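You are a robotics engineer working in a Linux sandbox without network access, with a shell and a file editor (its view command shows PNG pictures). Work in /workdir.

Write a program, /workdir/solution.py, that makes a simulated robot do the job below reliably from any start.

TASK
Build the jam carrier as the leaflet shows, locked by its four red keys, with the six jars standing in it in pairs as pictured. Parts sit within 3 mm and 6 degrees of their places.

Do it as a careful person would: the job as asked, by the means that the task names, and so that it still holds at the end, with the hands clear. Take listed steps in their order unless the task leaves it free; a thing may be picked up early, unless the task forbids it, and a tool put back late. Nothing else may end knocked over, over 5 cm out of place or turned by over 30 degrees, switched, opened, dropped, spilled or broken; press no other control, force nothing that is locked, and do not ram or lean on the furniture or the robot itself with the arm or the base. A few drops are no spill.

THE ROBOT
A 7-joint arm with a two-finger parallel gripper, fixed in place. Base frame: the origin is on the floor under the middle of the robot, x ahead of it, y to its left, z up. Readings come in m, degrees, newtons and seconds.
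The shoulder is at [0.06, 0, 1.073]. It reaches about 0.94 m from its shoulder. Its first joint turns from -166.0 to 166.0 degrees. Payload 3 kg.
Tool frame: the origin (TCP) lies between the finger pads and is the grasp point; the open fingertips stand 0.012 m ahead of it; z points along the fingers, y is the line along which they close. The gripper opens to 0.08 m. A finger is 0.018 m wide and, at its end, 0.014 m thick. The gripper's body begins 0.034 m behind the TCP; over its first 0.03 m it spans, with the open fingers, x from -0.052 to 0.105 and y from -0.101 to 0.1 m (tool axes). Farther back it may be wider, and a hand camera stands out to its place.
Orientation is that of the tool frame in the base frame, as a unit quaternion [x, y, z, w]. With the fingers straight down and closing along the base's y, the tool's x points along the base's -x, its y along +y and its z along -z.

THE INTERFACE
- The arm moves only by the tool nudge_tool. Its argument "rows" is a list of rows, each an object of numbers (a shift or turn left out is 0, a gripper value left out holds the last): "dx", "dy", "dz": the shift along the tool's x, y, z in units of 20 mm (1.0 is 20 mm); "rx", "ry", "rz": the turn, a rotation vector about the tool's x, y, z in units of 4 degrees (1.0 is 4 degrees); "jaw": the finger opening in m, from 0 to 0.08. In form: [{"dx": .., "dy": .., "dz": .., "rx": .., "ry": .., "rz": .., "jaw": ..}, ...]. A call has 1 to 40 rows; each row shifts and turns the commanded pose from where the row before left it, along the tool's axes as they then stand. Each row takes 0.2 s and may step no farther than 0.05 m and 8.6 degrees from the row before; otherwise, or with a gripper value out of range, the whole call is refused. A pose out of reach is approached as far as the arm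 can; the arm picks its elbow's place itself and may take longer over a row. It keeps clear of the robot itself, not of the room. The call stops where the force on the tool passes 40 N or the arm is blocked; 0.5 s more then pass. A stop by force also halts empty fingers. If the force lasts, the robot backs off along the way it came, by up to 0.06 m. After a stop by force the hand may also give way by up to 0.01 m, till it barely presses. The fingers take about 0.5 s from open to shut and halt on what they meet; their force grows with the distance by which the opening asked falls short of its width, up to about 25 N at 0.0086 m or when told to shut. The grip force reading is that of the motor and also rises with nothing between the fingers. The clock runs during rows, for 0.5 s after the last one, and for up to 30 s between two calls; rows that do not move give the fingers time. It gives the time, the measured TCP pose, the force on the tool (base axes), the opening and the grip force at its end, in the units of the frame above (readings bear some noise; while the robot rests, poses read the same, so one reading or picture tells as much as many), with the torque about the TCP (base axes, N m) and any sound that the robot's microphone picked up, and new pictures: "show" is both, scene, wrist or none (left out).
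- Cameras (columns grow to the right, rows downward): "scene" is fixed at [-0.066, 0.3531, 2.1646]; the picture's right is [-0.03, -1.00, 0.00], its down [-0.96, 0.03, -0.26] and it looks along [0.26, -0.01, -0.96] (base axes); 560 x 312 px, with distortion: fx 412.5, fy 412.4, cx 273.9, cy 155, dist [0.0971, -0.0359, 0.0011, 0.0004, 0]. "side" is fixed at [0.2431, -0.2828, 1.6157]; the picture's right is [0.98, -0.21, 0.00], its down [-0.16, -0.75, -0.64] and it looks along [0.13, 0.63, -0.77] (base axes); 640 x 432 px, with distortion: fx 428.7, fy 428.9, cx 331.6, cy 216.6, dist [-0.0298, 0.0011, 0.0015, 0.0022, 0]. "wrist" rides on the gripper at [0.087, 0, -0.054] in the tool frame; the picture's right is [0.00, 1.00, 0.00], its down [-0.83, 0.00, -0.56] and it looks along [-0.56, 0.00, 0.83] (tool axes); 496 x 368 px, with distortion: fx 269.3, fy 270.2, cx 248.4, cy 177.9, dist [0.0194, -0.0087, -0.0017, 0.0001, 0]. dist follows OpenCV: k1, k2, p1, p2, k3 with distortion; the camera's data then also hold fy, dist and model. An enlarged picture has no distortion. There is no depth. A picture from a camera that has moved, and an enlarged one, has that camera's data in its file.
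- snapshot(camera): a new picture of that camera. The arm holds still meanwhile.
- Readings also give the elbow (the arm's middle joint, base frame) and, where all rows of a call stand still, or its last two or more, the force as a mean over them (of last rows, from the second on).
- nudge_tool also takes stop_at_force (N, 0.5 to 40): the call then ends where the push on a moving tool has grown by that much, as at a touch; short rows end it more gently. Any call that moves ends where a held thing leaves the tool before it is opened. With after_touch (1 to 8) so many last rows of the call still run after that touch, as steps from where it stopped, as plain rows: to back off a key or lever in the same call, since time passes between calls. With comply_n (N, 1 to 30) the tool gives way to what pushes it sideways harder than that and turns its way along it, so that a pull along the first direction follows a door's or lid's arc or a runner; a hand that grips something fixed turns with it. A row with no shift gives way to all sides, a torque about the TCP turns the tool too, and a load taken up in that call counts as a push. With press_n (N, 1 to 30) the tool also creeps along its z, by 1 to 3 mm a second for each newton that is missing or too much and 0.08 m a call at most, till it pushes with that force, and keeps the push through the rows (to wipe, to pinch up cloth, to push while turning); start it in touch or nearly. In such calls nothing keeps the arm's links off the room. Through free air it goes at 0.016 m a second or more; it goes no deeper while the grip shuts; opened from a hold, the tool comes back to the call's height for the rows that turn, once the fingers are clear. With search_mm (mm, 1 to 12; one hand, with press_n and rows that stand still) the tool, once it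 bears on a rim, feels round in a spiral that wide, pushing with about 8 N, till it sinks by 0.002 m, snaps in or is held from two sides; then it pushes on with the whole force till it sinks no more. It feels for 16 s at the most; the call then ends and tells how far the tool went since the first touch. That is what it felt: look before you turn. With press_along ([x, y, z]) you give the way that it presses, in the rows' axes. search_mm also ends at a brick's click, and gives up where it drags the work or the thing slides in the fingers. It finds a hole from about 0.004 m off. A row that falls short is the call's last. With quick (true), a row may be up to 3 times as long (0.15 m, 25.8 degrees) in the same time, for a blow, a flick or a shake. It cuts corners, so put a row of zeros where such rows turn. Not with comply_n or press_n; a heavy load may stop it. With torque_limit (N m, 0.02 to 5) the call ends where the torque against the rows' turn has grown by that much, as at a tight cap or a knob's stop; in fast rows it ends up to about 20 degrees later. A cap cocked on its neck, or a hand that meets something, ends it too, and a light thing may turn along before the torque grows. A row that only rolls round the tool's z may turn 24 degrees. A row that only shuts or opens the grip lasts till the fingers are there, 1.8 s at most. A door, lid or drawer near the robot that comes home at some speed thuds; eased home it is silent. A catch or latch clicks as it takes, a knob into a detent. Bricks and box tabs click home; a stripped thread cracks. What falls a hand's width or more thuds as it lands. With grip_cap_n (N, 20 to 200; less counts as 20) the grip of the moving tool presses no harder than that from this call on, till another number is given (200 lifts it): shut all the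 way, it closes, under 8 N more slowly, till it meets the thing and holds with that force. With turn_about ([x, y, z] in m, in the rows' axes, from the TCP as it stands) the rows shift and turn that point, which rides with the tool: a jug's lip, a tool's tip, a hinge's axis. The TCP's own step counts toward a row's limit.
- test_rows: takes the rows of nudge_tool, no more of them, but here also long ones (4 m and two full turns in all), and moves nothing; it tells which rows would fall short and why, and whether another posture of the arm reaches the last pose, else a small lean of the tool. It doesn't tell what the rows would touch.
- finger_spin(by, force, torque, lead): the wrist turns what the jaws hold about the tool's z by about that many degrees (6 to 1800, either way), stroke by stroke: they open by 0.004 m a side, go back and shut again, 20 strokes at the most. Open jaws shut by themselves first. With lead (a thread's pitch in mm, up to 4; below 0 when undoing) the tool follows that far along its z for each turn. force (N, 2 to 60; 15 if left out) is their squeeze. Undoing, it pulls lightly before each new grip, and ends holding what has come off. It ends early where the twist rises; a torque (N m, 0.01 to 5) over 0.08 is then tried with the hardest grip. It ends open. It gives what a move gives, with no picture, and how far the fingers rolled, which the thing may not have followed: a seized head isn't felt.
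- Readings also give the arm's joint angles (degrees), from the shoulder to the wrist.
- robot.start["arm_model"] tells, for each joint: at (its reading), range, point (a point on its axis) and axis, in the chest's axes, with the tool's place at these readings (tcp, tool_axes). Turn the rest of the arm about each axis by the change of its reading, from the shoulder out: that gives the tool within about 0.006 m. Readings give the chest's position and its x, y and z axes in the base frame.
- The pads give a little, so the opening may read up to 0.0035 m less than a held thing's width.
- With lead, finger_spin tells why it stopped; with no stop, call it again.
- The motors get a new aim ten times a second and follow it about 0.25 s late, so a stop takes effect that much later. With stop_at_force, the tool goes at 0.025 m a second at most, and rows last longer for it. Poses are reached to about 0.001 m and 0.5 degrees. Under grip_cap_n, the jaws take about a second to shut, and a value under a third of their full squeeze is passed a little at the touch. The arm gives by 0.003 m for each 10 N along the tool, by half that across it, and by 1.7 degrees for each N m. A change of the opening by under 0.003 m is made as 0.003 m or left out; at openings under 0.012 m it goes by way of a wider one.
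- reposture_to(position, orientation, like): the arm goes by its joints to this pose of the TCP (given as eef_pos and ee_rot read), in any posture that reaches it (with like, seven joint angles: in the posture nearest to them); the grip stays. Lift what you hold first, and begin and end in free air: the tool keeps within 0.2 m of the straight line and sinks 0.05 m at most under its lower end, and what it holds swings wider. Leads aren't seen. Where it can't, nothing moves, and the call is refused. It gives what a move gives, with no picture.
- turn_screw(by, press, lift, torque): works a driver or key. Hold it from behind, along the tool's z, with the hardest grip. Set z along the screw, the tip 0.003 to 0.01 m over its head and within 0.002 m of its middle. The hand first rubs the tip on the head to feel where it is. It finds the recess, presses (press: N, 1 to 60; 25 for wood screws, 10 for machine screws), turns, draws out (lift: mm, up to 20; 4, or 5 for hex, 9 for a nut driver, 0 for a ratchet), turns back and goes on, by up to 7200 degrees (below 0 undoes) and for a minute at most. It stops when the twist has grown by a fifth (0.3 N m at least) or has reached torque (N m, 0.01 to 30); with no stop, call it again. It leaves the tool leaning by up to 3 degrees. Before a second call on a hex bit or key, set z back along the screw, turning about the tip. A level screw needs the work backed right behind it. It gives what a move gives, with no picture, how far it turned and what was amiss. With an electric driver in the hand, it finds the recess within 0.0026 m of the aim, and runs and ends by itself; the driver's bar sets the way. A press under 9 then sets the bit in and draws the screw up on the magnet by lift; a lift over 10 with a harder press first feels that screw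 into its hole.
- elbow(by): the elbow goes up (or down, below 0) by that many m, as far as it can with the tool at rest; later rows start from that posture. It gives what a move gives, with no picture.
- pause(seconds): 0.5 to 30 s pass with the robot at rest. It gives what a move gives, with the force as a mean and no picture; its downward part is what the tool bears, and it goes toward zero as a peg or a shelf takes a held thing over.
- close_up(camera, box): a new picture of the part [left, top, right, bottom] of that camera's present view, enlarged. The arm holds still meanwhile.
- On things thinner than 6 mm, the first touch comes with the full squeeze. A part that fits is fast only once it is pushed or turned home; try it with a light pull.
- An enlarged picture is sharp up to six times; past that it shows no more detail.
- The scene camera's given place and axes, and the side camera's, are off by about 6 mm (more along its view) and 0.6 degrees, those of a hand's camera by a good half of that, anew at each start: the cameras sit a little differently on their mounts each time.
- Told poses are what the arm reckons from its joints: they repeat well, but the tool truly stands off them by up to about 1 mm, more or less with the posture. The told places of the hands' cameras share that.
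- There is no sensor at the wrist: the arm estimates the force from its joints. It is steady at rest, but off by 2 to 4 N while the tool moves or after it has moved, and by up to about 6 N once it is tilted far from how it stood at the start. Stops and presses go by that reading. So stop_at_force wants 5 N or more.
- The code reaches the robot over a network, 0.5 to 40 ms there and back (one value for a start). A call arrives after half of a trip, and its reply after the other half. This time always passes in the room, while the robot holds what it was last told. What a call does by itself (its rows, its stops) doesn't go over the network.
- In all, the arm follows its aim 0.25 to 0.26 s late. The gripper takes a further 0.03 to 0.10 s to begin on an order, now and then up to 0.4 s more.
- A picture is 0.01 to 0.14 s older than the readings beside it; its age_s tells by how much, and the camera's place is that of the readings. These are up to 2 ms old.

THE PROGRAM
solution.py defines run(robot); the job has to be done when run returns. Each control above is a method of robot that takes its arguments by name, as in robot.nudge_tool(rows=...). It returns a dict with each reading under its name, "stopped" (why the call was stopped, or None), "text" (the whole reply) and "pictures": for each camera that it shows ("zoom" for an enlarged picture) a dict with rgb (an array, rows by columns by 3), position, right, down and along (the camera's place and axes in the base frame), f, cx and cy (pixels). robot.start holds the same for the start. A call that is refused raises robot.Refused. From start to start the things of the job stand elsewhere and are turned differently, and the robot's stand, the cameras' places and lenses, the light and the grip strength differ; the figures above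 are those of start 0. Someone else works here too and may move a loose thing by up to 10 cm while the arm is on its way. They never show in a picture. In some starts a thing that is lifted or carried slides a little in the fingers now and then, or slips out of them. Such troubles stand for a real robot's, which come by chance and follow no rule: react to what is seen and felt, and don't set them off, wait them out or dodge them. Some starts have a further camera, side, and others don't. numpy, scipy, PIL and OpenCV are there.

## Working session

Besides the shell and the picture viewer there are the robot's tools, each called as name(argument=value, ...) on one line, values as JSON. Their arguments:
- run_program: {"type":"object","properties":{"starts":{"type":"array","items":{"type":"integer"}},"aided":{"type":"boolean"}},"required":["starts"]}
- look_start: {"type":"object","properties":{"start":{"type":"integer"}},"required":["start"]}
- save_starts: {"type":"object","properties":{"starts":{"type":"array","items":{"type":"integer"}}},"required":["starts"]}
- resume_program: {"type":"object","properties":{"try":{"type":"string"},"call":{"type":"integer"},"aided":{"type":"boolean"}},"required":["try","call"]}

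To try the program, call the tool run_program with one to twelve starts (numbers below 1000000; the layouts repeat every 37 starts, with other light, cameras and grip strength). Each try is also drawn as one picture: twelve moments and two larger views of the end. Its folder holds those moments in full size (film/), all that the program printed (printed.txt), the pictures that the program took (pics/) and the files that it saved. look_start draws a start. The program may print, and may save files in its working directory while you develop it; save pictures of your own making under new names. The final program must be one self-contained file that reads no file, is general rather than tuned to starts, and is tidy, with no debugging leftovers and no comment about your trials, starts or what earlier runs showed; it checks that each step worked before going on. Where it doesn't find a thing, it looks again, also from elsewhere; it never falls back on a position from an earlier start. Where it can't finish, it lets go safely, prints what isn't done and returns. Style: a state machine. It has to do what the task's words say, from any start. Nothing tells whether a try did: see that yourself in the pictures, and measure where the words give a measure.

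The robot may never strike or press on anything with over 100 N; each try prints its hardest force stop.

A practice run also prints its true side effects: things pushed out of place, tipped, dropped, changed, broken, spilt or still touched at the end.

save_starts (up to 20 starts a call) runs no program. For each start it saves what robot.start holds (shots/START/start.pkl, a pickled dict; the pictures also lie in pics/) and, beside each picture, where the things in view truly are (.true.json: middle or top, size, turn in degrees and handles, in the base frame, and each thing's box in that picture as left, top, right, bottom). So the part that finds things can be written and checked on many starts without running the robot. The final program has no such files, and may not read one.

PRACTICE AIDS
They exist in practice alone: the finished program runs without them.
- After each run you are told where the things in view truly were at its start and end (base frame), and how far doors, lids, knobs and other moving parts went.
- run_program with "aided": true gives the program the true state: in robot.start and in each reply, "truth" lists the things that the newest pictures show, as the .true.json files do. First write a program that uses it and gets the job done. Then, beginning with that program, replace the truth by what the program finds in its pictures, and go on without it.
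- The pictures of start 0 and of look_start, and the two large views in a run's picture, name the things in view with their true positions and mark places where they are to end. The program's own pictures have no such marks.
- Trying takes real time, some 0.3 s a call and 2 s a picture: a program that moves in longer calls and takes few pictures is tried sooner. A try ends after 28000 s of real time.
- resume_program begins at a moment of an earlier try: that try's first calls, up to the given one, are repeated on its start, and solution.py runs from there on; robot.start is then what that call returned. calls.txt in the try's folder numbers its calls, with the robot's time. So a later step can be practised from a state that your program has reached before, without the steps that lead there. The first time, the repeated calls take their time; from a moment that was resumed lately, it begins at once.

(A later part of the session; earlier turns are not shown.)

```bash
cd /workdir && sed -n 1,400p src/f_job.py
```

```text
# ---------------------------------------------------------------- the job

PATIENCE, MOST_TRIES = 8, 20
LIFT = 35.0
SLIDES = ('drag', *BAR_SHOVES)
AROUND = np.vstack([np.eye(3), -np.eye(3)])
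SIDEWAYS = ((-40, -65, -15, -95, -125), (40, 65, 15, 95, 125))


class Job:
    """The state machine. Each state is a method that returns the next state, or None at the end."""

    def __init__(self, robot):
        self.robot, self.arm = robot, Arm(robot)
        self.world = World(self.arm.kinematics.shoulder[2] - 333)
        self.planner = Planner(self.world, self.arm.kinematics)
        self.steps = leaflet_steps()
        self.may_drag = True
        self.move = self.held = self.last_look = None
        self.troubles, self.lost, self.tries = [], [], 0

    def run(self, state):
        while state:
            try:
                state = state()
            except Trouble as trouble:
                self.troubles.append(trouble)
                state = self.recover if len(self.troubles) < PATIENCE + 3 else self.give_up

    # ------------------------------------------------------------ moving

    @property
    def carried(self):
        return None if self.held is None else self.move.thing

    def go(self, *poses, **how):
        if not self.arm.move(*poses, **how):
            raise Trouble(f'the hand did not get through: {self.arm.stopped}')

    def travel(self, goal, onward):
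        """Goes to a pose by a clear way, ready to go on to another."""
        arm = self.arm
        load = self.carried and (self.carried.shape, self.held)
        route = self.planner.route(arm.aim, arm.joints, goal, onward, max(arm.gap, arm.jaw), self.world.obstacles(self.carried), load)
        if route is None:
            raise Trouble('there is no clear way for the arm')
        if not arm.follow(route, goal):
            raise Trouble(f'the arm was stopped on its way: {arm.stopped}')

    def holding(self, T):
        """The tool's pose that brings the held part to a pose in the carrier."""
        return self.world.floor.pose @ T @ inv(self.held)

    def destination(self):
        return self.world.floor.pose @ self.move.entry if self.move.step else self.move.entry

    def in_carrier(self):
        """The held part's pose in the carrier."""
        return inv(self.world.floor.pose) @ self.arm.tool @ self.held

    def put(self, T, up=0.0, **how):
        self.go(self.holding(shifted(T, up * Z)), **how)

    def push(self, T, speed=15):
        """Moves the held part toward a pose in the carrier until it is there or meets something."""
        self.arm.move(self.holding(T), speed=speed, feel=8, free=False)
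        self.check_grip()

    def wiggle(self, start, end, swings, strokes):
        """Feeds the held part slowly from one pose to another while swinging it, so that it finds a narrow opening.

        After trouble it swings wider.
        """
        wider = 1 + min(len(self.troubles), 2) / 2
        swings = itertools.cycle([wider * sense * swing for swing in swings for sense in (1, -1)])
        self.put(start, speed=25, free=False)
        poses = [shifted(between(start, end, (k + 1) / (strokes + 1)), next(swings)) for k in range(strokes)] + [end]
        self.go(*map(self.holding, poses), speed=6.5, free=False)

    def check_grip(self):
        if self.arm.gap < self.move.width / 2:
            raise Trouble(f'the {self.move.thing.kind.name} is not in the fingers')

    # ------------------------------------------------------------ looking

    def outward(self, azimuth, reach):
        return np.r_[self.arm.kinematics.shoulder[:2], self.world.table] + reach * level(azimuth)

    def look_at(self, target, distance, turns, elevations=(56, 68), points=None, thing=None):
        """A picture of a place, from the direction that shows the thing best; turn 0 looks away from the robot."""
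        ahead = heading(target - self.arm.kinematics.shoulder)
        tool = self.planner.view(target, distance, [ahead + turn for turn in turns], elevations, thing)
        if tool is None:
            return []
        self.travel(tool, tool)
        if not self.carried and self.arm.gap < 75:
            self.arm.open(80)
        picture = self.arm.picture(points)
        if self.carried:
            self.carried.pose = self.arm.tool @ self.held
            picture.in_front.append((self.carried.shape, self.carried.pose))
        return [picture]

    def look_round(self, target, distance, **how):
        return [picture for turns in SIDEWAYS for picture in self.look_at(target, distance, turns, **how)]

    def look_over_table(self, distance=530, turn=0):
        """Pictures of the whole table, and the middle of what they show."""
        scene = self.robot.start['pictures']['scene']
        eye, along = np.array(scene['position']) * 1000, np.array(scene['along'])
        ahead = heading(eye + along * (self.world.table - eye[2]) / along[2] - self.arm.kinematics.shoulder)
        return self.outward(ahead, 600), [picture for side, reach in ((44, 580), (22, 720), (0, 560), (-22, 720), (-44, 580))
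                                          for picture in self.look_at(self.outward(ahead + side, reach), distance, (turn,), (70,))]

    def sight(self, thing, pictures, loose, turn=UPRIGHT):
        """Fits a thing that stands still, taking it to be within `loose` of where it is thought to be, or turned from there."""
        guess = thing.pose @ turn
        guess[2, 3] += thing.corners[:, 2].min() - apply(guess, thing.shape.corners)[:, 2].min()
        yaw = 0.01 if thing.sight is LID else min(np.degrees(loose / thing.shape.radius), 2 * loose)
        return Fit(thing.sight, guess, pictures, (loose, loose, 0.8, 0.3, 0.3, yaw), thing.level_frame,
                   self.world.bodies(thing), thing.kind.colour)

    def see_carrier(self, pictures, slack, but=(), least=0.3):
        """Finds where the carrier stands now, leaving out some kinds of parts; the slack is along it and across it."""
        world = self.world
        parts = [t for t in world.built() if t.kind not in [*JARS, HANDLE_BAR, RED_KEY, *but]]
        guess = shift(*world.floor.pose[:2, 3], world.table) @ spin(Z, heading(world.floor.pose[:3, 0]))
        fit = Fit(Group([(t.shape, t.seat) for t in parts]), guess, pictures, (*slack, 0.7, 0.1, 0.1, slack[1] / 2),
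                  guess, world.bodies(*parts))
        if fit.support < least:
            raise Trouble('the carrier is not where it was', world.floor)
        world.place_carrier(fit.pose)

    def see_bar(self, pictures):
        """Finds how the bar hangs in the carrier, level or tipped in one end; tells whether it is there."""
        bar = self.world.bar
        hole = self.world.floor.pose @ shift(np.copysign(95, apply(bar.seat, BAR.middle)[0]), 0, 136)
        fits = [Fit(BAR, bar.pose, pictures, (along, 1, 1, 0.5, tilt, 0.5), frame, self.world.bodies(bar), HANDLE_BAR.colour)
                for along, tilt, frame in ((3, 0.5, None), (25, 0.5, None), (12, 5, hole))]
        fit = max(fits, key=lambda f: f.support - 0.02 * fits.index(f))
        if fit.support > 0.45:
            self.world.note(bar, fit.pose)
        return fit.support > 0.45

    def see_held(self, picture):
        """Finds how the part sits in the fingers, where it can shift and pivot; tells whether it is seen there."""
        thing, tool = self.move.thing, self.arm.tool
        fits = []
        for shifts, pivot in ((1, 1), (5, 6), (12, 20)):
            if not fits or fits[-1].support < 0.65:
                fits.append(Fit(thing.sight, tool @ self.held, [picture], (shifts, 0.2, shifts, 0.2, pivot, 0.2), tool,
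                                self.world.bodies(thing), None if thing.kind in JARS else thing.kind.colour))
        fit = max(fits, key=lambda f: f.support - 0.1 * fits.index(f))
        if fit.support > 0.42:
            self.held, thing.pose = inv(tool) @ fit.pose, fit.pose
        return fit.support > 0.42

    def observe(self, *places, slack=(1.5, 1.5)):
        """Measures the held part and the carrier in one picture that shows the part and these points of the carrier."""
        self.check_grip()
        part = apply(self.in_carrier(), self.move.thing.shape.corners)
        picture = self.arm.picture(apply(self.world.floor.pose, np.vstack([part, *places])))
        if not self.see_held(picture):
            raise Trouble(f'the {self.move.thing.kind.name} is not to be seen in the fingers')
        self.see_carrier([picture], slack)
        return picture

    def miss(self, T, points=None):
        """How far the held part, or these points of it, are off a pose in the carrier."""
        points = self.move.thing.shape.corners if points is None else points
        return np.linalg.norm(apply(self.in_carrier(), points) - apply(T, points), axis=1).max()

    def expect(self, T, within, points=None):
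        if self.miss(T, points) > within:
            raise Trouble(f'the {self.move.thing.kind.name} does not go in')

    def see_neighbours(self, thing, pictures):
        """Finds anew how the things round a lost one stand, for it may have struck them."""
        for other in self.world.things:
            if other.seat is None and other not in (thing, self.carried) and np.linalg.norm(other.middle - thing.middle) < 260:
                fit = self.sight(other, pictures, 5)
                if fit.support > 0.55 and fit.seen > 30:
                    other.pose = fit.pose

    def watch(self, pictures):
        """Checks that the loose things in view are where they were."""
        for thing in self.planner.movable():
            seen = np.concatenate([[]] + [picture.coloured(thing.sight, thing.pose, thing.kind.colour, self.world.bodies(thing))
                                          for picture in pictures])
            if len(seen) > 25 and seen.mean() < 0.25 and thing.sight is not JAR:
                raise Trouble(f'the {thing.kind.name} is not where it was', thing)

    def study(self, thing):
        """Finds from close by how a thing stands or lies."""
        world, middle, size = self.world, thing.middle, thing.shape.radius
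        block = world.of(KEY_BLOCK)[0].pose
        for x in BLOCK_HOLES if thing.kind is RED_KEY and middle[2] < world.table + 28 else ():
            if np.linalg.norm((apply(block, (x, 0, 0)) - middle)[:2]) < 14:
                thing.pose = block @ shift(x, 0, 4)
                return
        pictures = self.look_round(middle, 230 + size, elevations=(48, 58, 70), points=middle + (size + 10) * AROUND, thing=thing)
        hints = [thing.pose @ turn for turn in (UPRIGHT, thing.kind.double) if turn is not None]
        T = recognise(thing.kind, pictures, world.known(thing), np.r_[middle[:2], world.table], 25, True, hints) if pictures else None
        if T is not None:
            thing.pose = T

    # ------------------------------------------------------------ states: finding and fetching

    def survey(self):
        """Looks over the table, calibrates the hand camera and finds everything."""
        world, arm = self.world, self.arm
        world.things.clear()
        again = len(self.troubles)
        middle, pictures = self.look_over_table(530 - 25 * (again % 3), 25 * ((again + 1) % 3 - 1))
        arm.grey = table_grey(pictures)
        for picture in pictures:
            picture.grey, picture.camera = arm.grey, picture.tool @ CAMERA
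        floor = recognise(CARRIER_FLOOR, pictures, [], middle, 650)
        if floor is None:
            raise Trouble('the floor is not to be seen')
        for turn, elevation in ((-70, 66), (0, 60), (70, 66)):
            pictures += self.look_at(floor[:3, 3], 400, (turn, 0.7 * turn), (elevation, 76))
        arm.mount, floor = calibrate(pictures, floor)
        world.table = middle[2] = floor[2, 3]
        for picture in pictures:
            picture.camera = picture.tool @ arm.mount
        world.add(CARRIER_FLOOR, floor)
        for kind in KINDS:
            while len(world.of(kind)) < kind.count:
                behind = self.outward(heading(middle - arm.kinematics.shoulder), 870)
                T = recognise(kind, pictures, world.known(), *((behind, 300) if kind is STANDING_LEAFLET else (middle, 650)))
                if T is None:
                    raise Trouble(f'the {kind.name} is not to be seen')
                world.add(kind, T)
        for key in world.of(RED_KEY):
            self.study(key)
        world.outline = ConvexHull(np.vstack([t.corners[:, :2] for t in world.things])).equations
        self.troubles.clear()
        return self.choose

    def due(self):
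        """The next step. The bar's steps go by where it is, so that it is taken up again if it shifts."""
        listed = self.steps[0] if self.steps else None
        if listed and listed.method != 'pin_bar':
            return listed
        if self.world.bar.seat is None:
            return THREAD_BAR
        if self.world.ends_passed() < 2:
            return PUSH_BAR
        off = abs(apply(self.world.bar.seat, BAR.middle)[0])
        return CENTRE_BAR if off > (3 if listed else 1) + 0.2 * self.tries else listed

    def choose(self):
        self.tries += 1
        if self.tries > MOST_TRIES:
            self.troubles.append(Trouble('moving things about leads nowhere'))
        if len(self.troubles) >= PATIENCE or self.tries > MOST_TRIES:
            return self.give_up
        step = self.due()
        if step is None:
            return self.inspect
        self.move = self.planner.next_move(step, self.may_drag)
        if self.move is None:
            self.lost += [t for t in self.world.of(step.kind) if t.seat is None]
            raise Trouble(f'no way is found to bring the {step.kind.name} to its place')
        thing = self.move.thing
        self.world.note(thing, thing.pose @ thing.kind.turns[self.move.hold.pick.number])
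        return self.locate

    def locate(self):
        """Comes down over the thing, looking twice on the way. A plate, which is then seen edge on, is first seen from the side."""
        arm, hold, thing = self.arm, self.move.hold, self.move.thing
        before, pictures = hold.pose @ shift(0, 0, -hold.pick.back), []
        if thing.kind in PLATES and abs(thing.pose[2, 2]) > 0.9:
            across = heading(thing.pose[:3, 1]) - heading(thing.middle - arm.kinematics.shoulder)
            turns = sorted((wrap(across + side + turn) for side in (0, 180) for turn in (0, 25, -25)), key=abs)
            pictures = self.look_at(thing.middle, 270, turns, (60, 72), thing.corners, thing)
        arm.jaw, doubt = hold.width + hold.room, 0.015 if pictures else 0.1
        self.travel(shifted(thing.pose @ before, HOVER * Z), thing.pose @ hold.pose)
        self.watch([arm.picture()])
        for height, loose in ((35, 5), (25, 1.5)):
            pictures.append(arm.picture(np.vstack([thing.corners + d for d in 2 * loose * AROUND])))
            fit = self.sight(thing, pictures, loose)
            other = fit if thing.kind.double is None else self.sight(thing, pictures, loose, thing.kind.double)
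            if other.support > max(fit.support + doubt, 0.55):
                thing.pose = other.pose
                raise Trouble(f'the {thing.kind.name} is turned another way than it seemed')
            if fit.latest < 0.35:
                raise Trouble(f'the {thing.kind.name} is not where it was', thing)
            thing.pose = fit.pose
            self.go(shifted(thing.pose @ before, height * Z), speed=4 * height)
        return self.rake if self.move.method == 'rake' else self.grip

    def rake(self):
        """Presses the shut fingers on a thing and draws it over the table; it is then looked for anew."""
        arm, move, thing = self.arm, self.move, self.move.thing
        goal = thing.pose @ move.hold.pose
        self.go(goal @ shift(0, 0, -move.hold.pick.back), goal, speed=40)
        arm.move(shifted(goal, -12 * Z), speed=12, feel=6, free=False)
        arm.wipe((apply(move.entry, thing.shape.middle) - thing.middle) * (1, 1, 0), 8)
        self.go(shifted(arm.aim, 25 * Z), speed=40)
        self.go(shifted(arm.aim, (HOVER - 25) * Z))
        thing.pose = move.entry
        self.planner.balked.clear()
        self.lost.append(thing)
        return self.search

    def grip(self):
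        arm, move, thing = self.arm, self.move, self.move.thing
        goal = thing.pose @ move.hold.pose
        self.planner.balked.append(goal)
        if move.hold.pick.back:
            self.go(goal @ shift(0, 0, -move.hold.pick.back), speed=50)
        if thing.corners[:, 2].max() < self.world.table + 12:
            arm.move(shifted(goal, -4 * Z), speed=15, feel=6, free=False)
            self.go(shifted(arm.tool, 0.5 * Z), free=False)
        else:
            arm.move(goal, speed=25, feel=10)
        if apart(arm.tool, goal)[0] > 3.5:
            raise Trouble(f'the fingers met something on their way to the {thing.kind.name}', thing)
        arm.open(0)
        if abs(arm.gap - move.width + 0.7) > 1.5 + 0.06 * move.width:
            raise Trouble(f'the fingers have not got the {thing.kind.name}', thing)
        self.planner.balked.clear()
        off = six_of(inv(arm.tool) @ goal) * (1, 0, 1, 0, 1, 0)
        self.held, thing.stood = motion(off) @ inv(move.hold.pose), thing.pose
        if move.method == 'slide_on':
            seat, entry = min(move.step.goals, key=lambda goal: apart(goal[0], self.in_carrier())[1])
            if np.less(apart(seat, self.in_carrier()), (38, 15)).all():
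                move.seat, move.entry = seat, entry
                return self.slide_home
        return getattr(self, move.method) if move.method in SLIDES else self.lift

    def lift(self):
        """Lifts the part, unless it is caught in something."""
        arm, thing, start = self.arm, self.move.thing, self.arm.aim
        lifted = arm.move(shifted(start, LIFT * Z), speed=25, feel=12 + 3 * len(self.troubles))
        self.check_grip()
        if not lifted:
            arm.move(start, speed=25, free=False)
            self.let_go()
            raise Trouble(f'the {thing.kind.name} is caught', thing)
        return self.carry

    def carry(self):
        """Looks at the part in the fingers; one that has slid too far there is put down to be taken anew."""
        move = self.move
        seen = self.see_held(self.arm.picture(apply(self.arm.tool @ self.held, move.thing.shape.corners)))
        room = self.world.obstacles(move.thing).clearance(self.destination() @ inv(self.held), move.width)
        return self.bring if room > -1.5 and (seen or move.step is None) else self.put_away

    def bring(self):
        move = self.move
        tool = (leant(move.slot, -1) if move.slot else UPRIGHT) @ self.destination() @ inv(self.held)
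        hovers = [self.destination() @ T @ inv(self.held) for T in move.step.hovers] if move.step else [shifted(tool, 45 * Z)]
        self.travel(hovers[self.arm.kinematics.solve(hovers)[1].argmax()], tool)
        return getattr(self, move.method)

    # ------------------------------------------------------------ states: placing

    def drag(self):
        """Slides the floor over the table to the site."""
        world = self.world
        to_hand = inv(world.floor.pose) @ self.arm.aim
        self.go(*[T @ to_hand for T in self.planner.drag_path(self.move.entry)[1:]], speed=50)
        self.may_drag = False
        return self.release

    def set_down(self):
        arm, thing = self.arm, self.move.thing
        seen = self.see_held(arm.picture(apply(arm.tool @ self.held, thing.shape.corners)))
        tool = self.move.entry @ inv(self.held)
        self.go(shifted(tool, (12 if seen else 40) * Z), speed=80)
        arm.move(shifted(tool, -0.5 * Z), speed=12, feel=8, free=False)
        self.check_grip()
        return self.roll_over if thing.kind is HANDLE_BAR and abs(self.move.entry[2, 2]) < 0.5 else self.release

    def roll_over(self):
        """Tips the bar from its side onto its face, with one fingertip that follows its upper edge."""
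        arm, move = self.arm, self.move
        self.let_go(24)
        start, obstacles = shifted(arm.tool, (self.world.table + 26.5 - arm.tool[2, 3]) * Z), self.world.obstacles(move.thing)
        across = unit(np.cross(Z, move.entry[:3, 0]))
        way = max(across, -across, key=lambda side: obstacles.clearance(shifted(start, 35 * side), arm.gap))
        touch = shifted(start, ((arm.gap - move.width) / 2 + 1) * way)
        self.go(start, speed=25)
        self.go(*[shifted(touch, far * way + up * Z) for far, up in ((0, 0), (4.5, 3.6), (10, 6), (16, 6.8), (20, 6.8))], speed=12)
        edge = shift(*move.thing.middle[:2], self.world.table) @ shift(*8 * way)
        move.entry = move.thing.pose = edge @ spin(np.cross(Z, way), 90) @ inv(edge) @ move.entry
        return self.withdraw

    def slot_in(self):
        """Stands a plate in a slot of a rack and leans it most of the way to where it will rest."""
        move, slot, floor = self.move, self.move.slot, self.world.floor
        rack, depth = slot.rack, slot.rack.shape.high[2] - 8
        in_rack, pictures = inv(rack.pose) @ leant(slot, -1) @ move.entry, []
        for up in (45, depth + 10):
            self.put(inv(floor.pose) @ rack.pose @ in_rack, up, speed=2 * up)
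```

```bash
cd /workdir && sed -n 400,770p src/f_job.py
```

```text
            self.put(inv(floor.pose) @ rack.pose @ in_rack, up, speed=2 * up)
            pictures.append(self.arm.picture())
            self.see_held(pictures[-1])
            pictures[-1].in_front.append((move.thing.shape, move.thing.pose))
            fit = self.sight(rack, pictures, 1.5)
            if fit.support > 0.4:
                rack.pose = fit.pose
        move.entry = leant(slot) @ rack.pose @ in_rack
        place, across = inv(floor.pose) @ rack.pose @ in_rack, rack.pose[:3, 1] @ floor.pose[:3, :3]
        self.wiggle(shifted(place, (depth + 2) * Z), shifted(place, (depth - 4.5) * Z), [1.2 * across, 2.4 * across], 12)
        self.push(place)
        self.see_held(self.arm.picture())
        self.expect(place, 6, move.thing.shape.corners[apply(in_rack, move.thing.shape.corners)[:, 2] < 12])
        self.go(leant(slot, 0.7) @ shifted(self.arm.tool, 0.5 * Z), speed=15, free=False)
        return self.release

    def slide_on(self):
        """Stands an end on the table before the tenon and takes it anew as it stands."""
        arm, move = self.arm, self.move
        self.observe(apply(move.seat, END.corners), apply(move.entry, END.corners))
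        self.put(move.entry, 14, speed=60)
        self.push(shifted(move.entry, -Z), speed=12)
        arm.open(move.width + 5)
        self.go(arm.tool)
        arm.open(0)
        return self.slide_home

    def slide_home(self):
        """Slides an end over the table onto the tenon."""
        arm, move, floor = self.arm, self.move, self.world.floor
        outward = unit(move.entry[:3, 3] - move.seat[:3, 3])
        near = apply(move.seat, END.corners[END.corners[:, 2] < 30]), apply(move.entry, END.corners)
        standing = self.in_carrier()
        self.held = inv(arm.tool) @ floor.pose @ shift(*standing[:2, 3]) @ spin(Z, heading(standing[:3, 0]))
        height = arm.tool[2, 3] - 0.3

        def slide(out, **how):
            now = self.in_carrier()
            goal = shift(*(move.seat[:3, 3] + out * outward)) @ spin(Z, heading(move.seat[:3, 0]) - heading(now[:3, 0]))
            tool = floor.pose @ goal @ shift(*-now[:2, 3]) @ inv(floor.pose) @ arm.tool
            arm.move(shifted(tool, (height - tool[2, 3]) * Z), free=False, speed=20, **how)

        self.observe(*near)
        slide(40)
        for out, within in ((24, 8), (-4, 4)):
            slide(out, feel=8)
            self.observe(*near, slack=(5, 1.5))
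            self.expect(shifted(move.seat, max(out, 0) * outward), within, [(-24, 0, 18), (24, 0, 18)])
        return self.release

    def drop_key(self):
        """Slides a key down the end's face into the tenon; pushing it against that face also closes the joint."""
        seat = self.move.seat
        outward = unit(seat[:3, 3] * (1, 1, 0))
        hole = apply(seat, box(-20, 20, -28, 28, 10, 20).corners)
        tipped = pose(None, seat[:3, 3]) @ spin(np.cross(Z, outward), 2) @ pose(seat[:3, :3])
        for up in (45, 27):
            self.put(shifted(tipped, 4 * outward), up, speed=2 * up)
            self.observe(hole, slack=(0.3, 1.5))
        flush = shifted(tipped, -3 * outward)
        self.put(flush, 22.5, speed=12, free=False)
        self.wiggle(shifted(flush, 21 * Z), shifted(flush, 16.5 * Z - 1.5 * outward), [1.2 * Y], 6)
        self.push(shifted(seat, 4 * Z - 4.5 * outward))
        self.expect(shifted(seat, 4 * Z - 4.5 * outward), 4.5)
        return self.release

    def lower_in(self, narrows):
        """Lowers the held plate to its entry, wiggling it through each narrow: the height, and the ways to swing.

        Its pitch is hard to see edge on, so the height of its middle tells whether it is down.
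        """
        move, middle = self.move, self.move.thing.shape.middle
        seat = apply(move.seat, move.thing.shape.corners)
        self.observe(seat)
        self.put(move.seat, narrows[0][0] + 12, speed=70)
        self.observe(seat)
        for height, swings in narrows:
            self.wiggle(shifted(move.seat, (height + 1) * Z), shifted(move.seat, (height - 4.5) * Z), swings, 4 + 2 * len(swings))
        self.push(move.entry)
        self.observe(seat, slack=(0.4, 0.4))
        self.expect(move.entry, 10)
        if apply(self.in_carrier(), middle)[2] > apply(move.entry, middle)[2] + 4.5:
            raise Trouble(f'the {move.thing.kind.name} does not go down')
        return self.release

    def hang_side(self):
        self.observe(apply(self.move.seat, SIDE.corners))
        self.put(self.move.seat, 55, speed=100)
        return self.lower_in([(23, [1.2 * X, 1.1 * Y])])

    def set_divider(self):
        return self.lower_in([(6, [1.1 * Y, 1.1 * X])])

    def cross_divider(self):
        return self.lower_in([(46, [1.3 * Y]), (18, [1.1 * X])])

    def stand_jar(self):
        """Lowers a jar into its cell. The short dividers can swivel, so it feels its way past them and sets them square."""
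        seat = self.move.seat
        cell = apply(seat, box(-45, 45, -45, 45, 0, 46).corners)
        self.observe(cell)
        self.put(seat, 56, speed=80)
        self.observe(cell)
        for aside in (0, 3, -3):
            self.put(shifted(seat, aside * X), 45, speed=25, free=False)
            self.push(shifted(seat, aside * X + 4 * Z), speed=25)
            if self.miss(shifted(seat, aside * X + 4 * Z)) < 5:
                break
        self.expect(shifted(seat, aside * X + 4 * Z), 5)
        strokes = [shifted(seat, x * X + 4 * Z) for x in (2, -2, 0) if abs(seat[0, 3] + x) < 62]
        self.go(*map(self.holding, strokes), speed=10, free=False)
        self.push(seat)
        self.expect(seat, 4)
        return self.release

    def thread_bar(self):
        """Feeds the bar through the first end until it lies balanced there."""
        move = self.move
        hole = apply(move.seat, box(-8, 8, -25, 25, -15, 31).corners)
        for up in (25, 0):
            self.put(move.entry, up, speed=80)
            self.observe(hole)
        self.wiggle(move.seat @ shift(-134), move.seat @ shift(-125), [1.5 * Z], 10)
        self.push(move.seat @ shift(-110))
        self.observe(hole, slack=(4, 1.5))
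        self.expect(move.seat @ shift(-110), 8)
        self.push(move.seat @ shift(2), speed=25)
        self.expect(move.seat @ shift(2), 4)
        return self.release

    def push_bar(self):
        """Feeds the bar on through the second end, feeling ever wider for the hole, or else takes it back to where it balances."""
        seat = self.move.seat
        self.put(seat @ shift(min((inv(seat) @ self.in_carrier())[0, 3] + 5, -46)), speed=15, free=False)
        for swings in ([2 * Z], [4 * Z], [4 * Z + 1.5 * Y, 4 * Z - 1.5 * Y]):
            self.put(seat @ shift(-46), speed=25, free=False)
            self.observe(apply(seat, box(85, 105, -25, 25, -15, 31).corners), slack=(3, 1.5))
            self.wiggle(seat @ shift(-39), seat @ shift(-28), swings, 12)
            self.push(seat @ shift(3.5))
            if self.miss(seat @ shift(3.5)) < 4:
                return self.rock_bar(self.holding(seat), seat[:3, 0])
        self.put(seat @ shift(-93), speed=25, free=False)
        raise Trouble('the bar does not go through', self.move.thing)

    def centre_bar(self):
        off = apply(self.move.thing.seat, BAR.middle)[0]
        return self.rock_bar(shifted(self.arm.aim, -off * self.world.floor.pose[:3, 0]), np.sign(off) * X)

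    def rock_bar(self, tool, side):
        """Brings the bar to rest from one side with a few strokes to and fro, which leave both ends upright."""
        for swing in (-2, 1.3, 0):
            self.go(shifted(tool, swing * self.world.floor.pose[:3, :3] @ side), speed=10, free=False)
        return self.release

    def pin_bar(self):
        """Sets a key into the bar's hole and draws the bar to the middle with it."""
        world, seat, bar = self.world, self.move.seat, self.world.bar
        hole = apply(seat, box(-22, 22, -25, 25, 4, 35).corners)
        for up in (48, 28):
            self.put(shifted(seat, 5 * unit(seat[:3, 3] * (1, 1, 0))), up, speed=2 * up)
            picture = self.observe(hole, slack=(0.3, 1))
            fit = Fit(BAR, bar.pose, [picture], (1.2, 0.5, 1.5, 0.3, 0.1, 0.2), None, world.bodies(bar), HANDLE_BAR.colour)
            bar.pose, bar.seat = fit.pose, inv(world.floor.pose) @ fit.pose
        goal = pose(seat[:3, :3], min(apply(bar.seat, [(-108.5, 0, -4), (108.5, 0, -4)]),
                                      key=lambda point: np.linalg.norm(point - seat[:3, 3])))
        self.wiggle(shifted(goal, 21 * Z), shifted(goal, 14.5 * Z), [1.2 * Y, 1.3 * X], 12)
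        self.push(shifted(goal, 11 * Z))
        self.expect(shifted(goal, 11 * Z), 4.5)
        self.push(shifted(seat, 3 * Z))
        self.expect(shifted(seat, 3 * Z), 3.5)
        return self.release

    # ------------------------------------------------------------ states: checking and mending

    def let_go(self, room=5):
        arm, thing = self.arm, self.move.thing
        self.world.note(thing, arm.tool @ self.held)
        self.held = None
        arm.open(self.move.width + min(room, self.move.hold.room))

    def release(self):
        self.let_go(5 if self.move.step else 10)
        return self.withdraw

    def withdraw(self):
        arm = self.arm
        if self.move.hold.drop.back:
            self.go(arm.aim @ shift(0, 0, -self.move.hold.drop.back), speed=20)
        self.go(shifted(arm.aim, 25 * Z), speed=40)
        self.last_look = arm.picture(np.vstack([self.move.thing.corners + 20 * d for d in AROUND]))
        arm.move(shifted(arm.aim, (HOVER - 25) * Z - arm.aim[:3, 2] * (8, 8, 0)))
        return self.verify

    def verify(self):
        """Looks whether the thing has stayed where it was put."""
        world, move, thing = self.world, self.move, self.move.thing
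        if move.step is None and thing is not world.floor:
            thing.pose = move.entry
            if thing.stance:
                self.study(thing)
            fit = self.sight(thing, [self.last_look], 1 if thing.stance else 3)
            if fit.support < 0.35:
                raise Trouble(f'the {thing.kind.name} has not stayed where it was put', thing)
            thing.pose = fit.pose
            return self.choose
        self.may_drag = False
        if move.step:
            world.note(thing, world.floor.pose @ move.seat)
        pictures = self.look_round(thing.middle, 300, thing=thing)
        self.see_carrier(pictures + [self.last_look], (6, 3), but=[CARRIER_END])
        if move.step and thing is not world.bar:
            fit = self.measure(thing, move.seat, pictures + [self.last_look] * (thing.kind is not CARRIER_END or not pictures))
            thing.pose = fit.pose
            if not self.seated(thing, move.seat, fit, move.step.within):
                raise Trouble(f'the {thing.kind.name} is not in its place', thing if fit.support < 0.35 else None)
            self.count_in(move)
        if world.bar.seat is not None and not self.see_bar(pictures):
            raise Trouble('the bar is not in its place', world.bar)
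        self.troubles.clear()
        self.watch(pictures)
        return self.choose

    def count_in(self, move):
        """Notes that a step is done."""
        move.thing.seat = move.seat
        self.world.place_carrier(self.world.floor.pose)
        self.steps.remove(move.step)
        self.troubles, self.tries = [], 0

    def measure(self, thing, seat, pictures):
        """Fits a part at or above its seat."""
        fits = []
        for up, loose in ((0, 1.5), (0, 5), (15, 7)):
            if not fits or fits[-1].support < 0.55:
                turn = min(np.degrees(loose / thing.shape.radius), 1.5 * loose)
                fits.append(Fit(thing.kind.sight, self.world.floor.pose @ shifted(seat, up * Z), pictures,
                                (loose, loose, loose, turn, turn, 0.01 if thing.kind in JARS else turn), None,
                                self.world.bodies(thing), thing.kind.colour))
        return max(fits, key=lambda f: f.support - 0.1 * fits.index(f))

    def seated(self, thing, seat, fit, within, least=0.35):
        middle = shift(*thing.shape.middle)
        off = six_of(inv(self.world.floor.pose @ seat @ middle) @ fit.pose @ middle)
        return fit.support > least and np.hypot(*off[:2]) < within and -5 < off[2] < 3 and np.linalg.norm(off[3:]) < 2 * within

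    def inspect(self):
        """Looks at the finished carrier from both sides and tells what is amiss."""
        world = self.world
        middle = apply(world.floor.pose, (0, 0, 80))
        ahead = heading(middle - self.arm.kinematics.shoulder)
        pictures = []
        for side in (-125, -55, 55, 125):
            turn = heading(world.floor.pose[:3, 0]) + side - ahead
            pictures += self.look_at(middle, 340, (turn, turn - 15, turn + 15), (50, 62, 74, 86))
        self.see_carrier(pictures, (4, 3), but=[CARRIER_END])
        if self.see_bar(pictures) and self.due():
            return self.choose
        for thing in world.built():
            fit = self.measure(thing, thing.seat, pictures)
            if fit.seen > 30 and not self.seated(thing, thing.seat, fit, 5, 0.25):
                print(f'The {thing.kind.name} does not look as if it is in its place.')
        return None

    def back_off(self):
        """Draws the hand out of where it is, with the part if it still has it."""
        arm, move = self.arm, self.move
        if self.carried and arm.gap < move.width / 2:
            self.lost.append(self.carried)
            self.let_go()
        elif self.carried and move.method in SLIDES:
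            self.let_go()
        elif self.carried and move.step:
            back = (move.entry[:3, 3] - move.seat[:3, 3]) * (1, 1, 0)
            way = (move.entry[:3, 3] - self.in_carrier()[:3, 3]) @ unit(back)
            if 0 < way < np.linalg.norm(back) + 10 and arm.tool[2, 3] < self.holding(move.entry)[2, 3] + 10:
                arm.move(shifted(arm.tool, way * self.world.floor.pose[:3, :3] @ unit(back)), speed=25, free=False)
        elif not self.carried and move and arm.jaw == 0:
            arm.open(max(arm.gap + 6, move.width + move.hold.room))
        if move and not self.carried and move.hold.pick.back and apart(arm.tool, move.thing.pose @ move.hold.pose)[0] < 30:
            arm.move(arm.tool @ shift(0, 0, -move.hold.pick.back), speed=25, free=False)
        rise = np.clip(self.world.table + 230 - arm.tool[2, 3], 30, HOVER)
        arm.move(shifted(arm.tool, 25 * Z), speed=30, free=False)
        arm.move(shifted(arm.tool, (rise - 25) * Z - arm.tool[:3, 2] * (8, 8, 0)), speed=100)

    def recover(self):
        if self.troubles[-1].lost:
            self.lost.append(self.troubles[-1].lost)
        if self.move and self.move.method == 'pin_bar' and self.carried and self.arm.gap > 8:
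            self.lost.append(self.world.bar)
        self.back_off()
        return self.resume

    def resume(self):
        """Takes up the job again where it can; a part that keeps giving trouble is put down to be taken anew."""
        if self.world.outline is None:
            return self.survey
        outdated = self.carried and self.move.step and self.move.step is not self.due()
        if outdated or self.carried and (len(self.troubles) % 3 == 0 or len(self.troubles) >= PATIENCE):
            return self.put_away
        if self.lost:
            return self.search
        self.see_carrier(self.look_round(self.world.floor.middle, 340), (8, 5))
        return self.carry if self.carried else self.choose

    def put_away(self):
        move = self.planner.park(self.carried, [Hold(0, inv(self.held), self.move.width, self.move.hold.room)])
        if move is None:
            raise Trouble(f'there is no place to put the {self.carried.kind.name} down')
        self.move = move
        return self.bring

    def search(self):
        """Looks for a thing that has been moved or has fallen: first near where it was, then all over the table."""
        world, move, thing = self.world, self.move, self.lost[0]
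        place = np.r_[thing.middle[:2], world.table]
        distance = 400 - 45 * (len(self.troubles) % 3)
        pictures = self.look_round(place, distance, elevations=(58, 72)) + self.look_at(place, distance, (0, 30, -30), (80,))
        self.lost = [t for t in self.lost if t is not thing]
        if thing is world.bar and thing.seat is not None and self.see_bar(pictures):
            return self.resume
        if move and move.step in self.steps and move.thing is thing:
            fit = self.measure(thing, move.seat, pictures)
            if fit.support > 0.55 and fit.seen > 20 and self.seated(thing, move.seat, fit, move.step.within):
                self.count_in(move)
                return self.resume
        if thing is world.floor and len(world.built()) > 1:
            self.see_carrier(pictures, (50, 50), least=0.38)
            return self.resume
        self.see_neighbours(thing, pictures)
        kind, known, fallen = thing.kind, world.known(thing), thing is not world.floor
        T = recognise(kind, pictures, known, place, 200, fallen, [thing.stood] * fallen) if pictures else None
        if T is None:
            middle, more = self.look_over_table()
            T = recognise(kind, pictures + more, known, middle, 650, fallen)
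        if T is None:
            raise Trouble(f'the {kind.name} is not to be found', thing)
        if thing is world.floor:
            thing.pose, self.may_drag = min((T @ turn for turn in BOTH_WAYS), key=lambda found: apart(found, thing.pose)[1]), True
        else:
            thing.pose, thing.seat = T, None
            self.study(thing)
            world.note(thing, thing.pose)
        self.watch(pictures)
        return self.resume

    def give_up(self):
        """Sets down what is in the hand, lifts the hand and tells what is left to do."""
        arm = self.arm
        if self.carried:
            arm.move(shifted(arm.tool, (self.world.table - arm.tool[2, 3]) * Z), speed=25, feel=8, free=False)
            self.let_go(10)
        self.back_off()
        left = [step.kind.name for step in self.steps]
        if len(left) > 2 or self.due() in (THREAD_BAR, PUSH_BAR, CENTRE_BAR):
            left.append(HANDLE_BAR.name)
        print(f'Stopped because {self.troubles[-1]}. Not done:', ', '.join(left) or 'the last look')
        return None


def run(robot):
    job = Job(robot)
    job.run(job.survey)
```

```bash
cd /workdir && sed -n 175,235p src/e_plan.py
```

```text
            if move:
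                return move
        return None

    def grid(self, pitch):
        """Places on the table within easy reach."""
        span = np.arange(-760, 761, pitch)
        places = np.array([(x, y, 0) for x in span for y in span if 330 < np.hypot(x, y) < 750], float)
        places += np.r_[self.kinematics.shoulder[:2], self.world.table]
        return places[self.world.inside(places, TABLE_MARGIN) > 0]

    def spots(self, thing, rest, avoid):
        """Poses on free parts of the table, outside the room of the site, the roomiest first."""
        world = self.world
        others = np.vstack([apply(T, shape.cloud[::3]) for shape, T in world.bodies(thing)] + self.lane + list(avoid))
        tree = cKDTree(others[:, :2])
        places = self.grid(25)
        places = places[(tree.query(places[:, :2])[0] > 25) & (np.linalg.norm((places - thing.middle)[:, :2], axis=1) > 30)]
        centred = shift(*-apply(rest, thing.shape.middle)[:2]) @ rest
        outline = apply(centred, thing.shape.cloud[::9])
        needed, ranked = self.room if thing.kind in MOVABLE else FLOOR_ROOM, []
        for yaw in range(0, 1 if thing.kind in JARS and rest is UPRIGHT else 360, 30):
            points = apply(spin(Z, yaw), outline) + places[:, None]
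            room = tree.query(points[..., :2])[0].min(1)
            reach = apply(spin(Z, yaw) @ centred, thing.kind.reach) + places[:, None]
            depth = np.maximum(intrusion(points, self.site, needed).max(1), intrusion(reach, self.site, CARRIER_ROOM).max(1))
            free = (room > 14) & (depth < -8) & (world.inside(points, TABLE_MARGIN).min(1) > -10)
            cost = 0.05 * np.linalg.norm(places - thing.middle, axis=1) - np.minimum(room, 90)
            ranked += [(cost[k], shift(*places[k]) @ spin(Z, yaw) @ centred) for k in np.flatnonzero(free)]
        return [(T, None) for _, T in sorted(ranked, key=lambda spot: spot[0])][:300]

    def slots(self, thing, rest):
        """Free poses in the racks, each with its slot: a snug one for an upright plate, a wide one for a plate leaning on end."""
        world, thickness = self.world, 2 * thing.shape.high[1]
        centred = shift(*-apply(rest, thing.shape.middle)[:2]) @ rest
        length = apply(centred, thing.shape.corners)[:, 0].max()
        tree = cKDTree(world.obstacles(thing, *world.of(RACK_OF_SIDES), *world.of(RACK_OF_ENDS)).points)
        options = []
        for slot in SLOTS:
            (half, _, top), play = slot.rack.shape.high, slot.width - thickness
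            for sense in ([0] * int(play == 1)) if rest is UPRIGHT else [1, -1] * int(slot.width > 8):
                leaning = slot._replace(rack=world.of(slot.rack)[0], lean=sense * np.degrees(np.arctan(play / (top - 8))))
                for share, turn in itertools.product((0, 0.5, -0.5, 0.9, -0.9), BOTH_WAYS):
                    T = leant(leaning) @ leaning.rack.pose @ shift(share * (half - length), slot.y, 8) @ turn @ centred
                    far = np.linalg.norm((T[:3, 3] - self.kinematics.shoulder)[:2])
                    if tree.query(apply(T, thing.shape.cloud[::3]))[0].min() > 10:
                        options.append((abs(share) - min(play, 3) + max(far - 700, 0) / 60, T, leaning))
        return [(T, slot) for _, T, slot in sorted(options, key=lambda option: option[0])]

    def aside(self, thing, onward=None, avoid=(), ignoring=()):
        """A move that takes a thing from where it is and parks it."""
        picks = self.picks(thing.kind.grasps + thing.kind.regrips, thing.kind, thing.pose, self.world.obstacles(*ignoring))
        return self.park(thing, picks, onward, avoid, ignoring)

    def park(self, thing, holds, onward=None, avoid=(), ignoring=()):
        """A move that puts a thing down in the handiest rest that one of the holds allows.

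        With `onward`, it goes where one of those holds can take it or, if it is not yet upright, where it can be turned further.
        """
        def suiting(rests, choice):
            return [hold for hold in choice if any(bare.clearance(rest @ turn @ hold.pose, hold.width + 10) > 0.9
```

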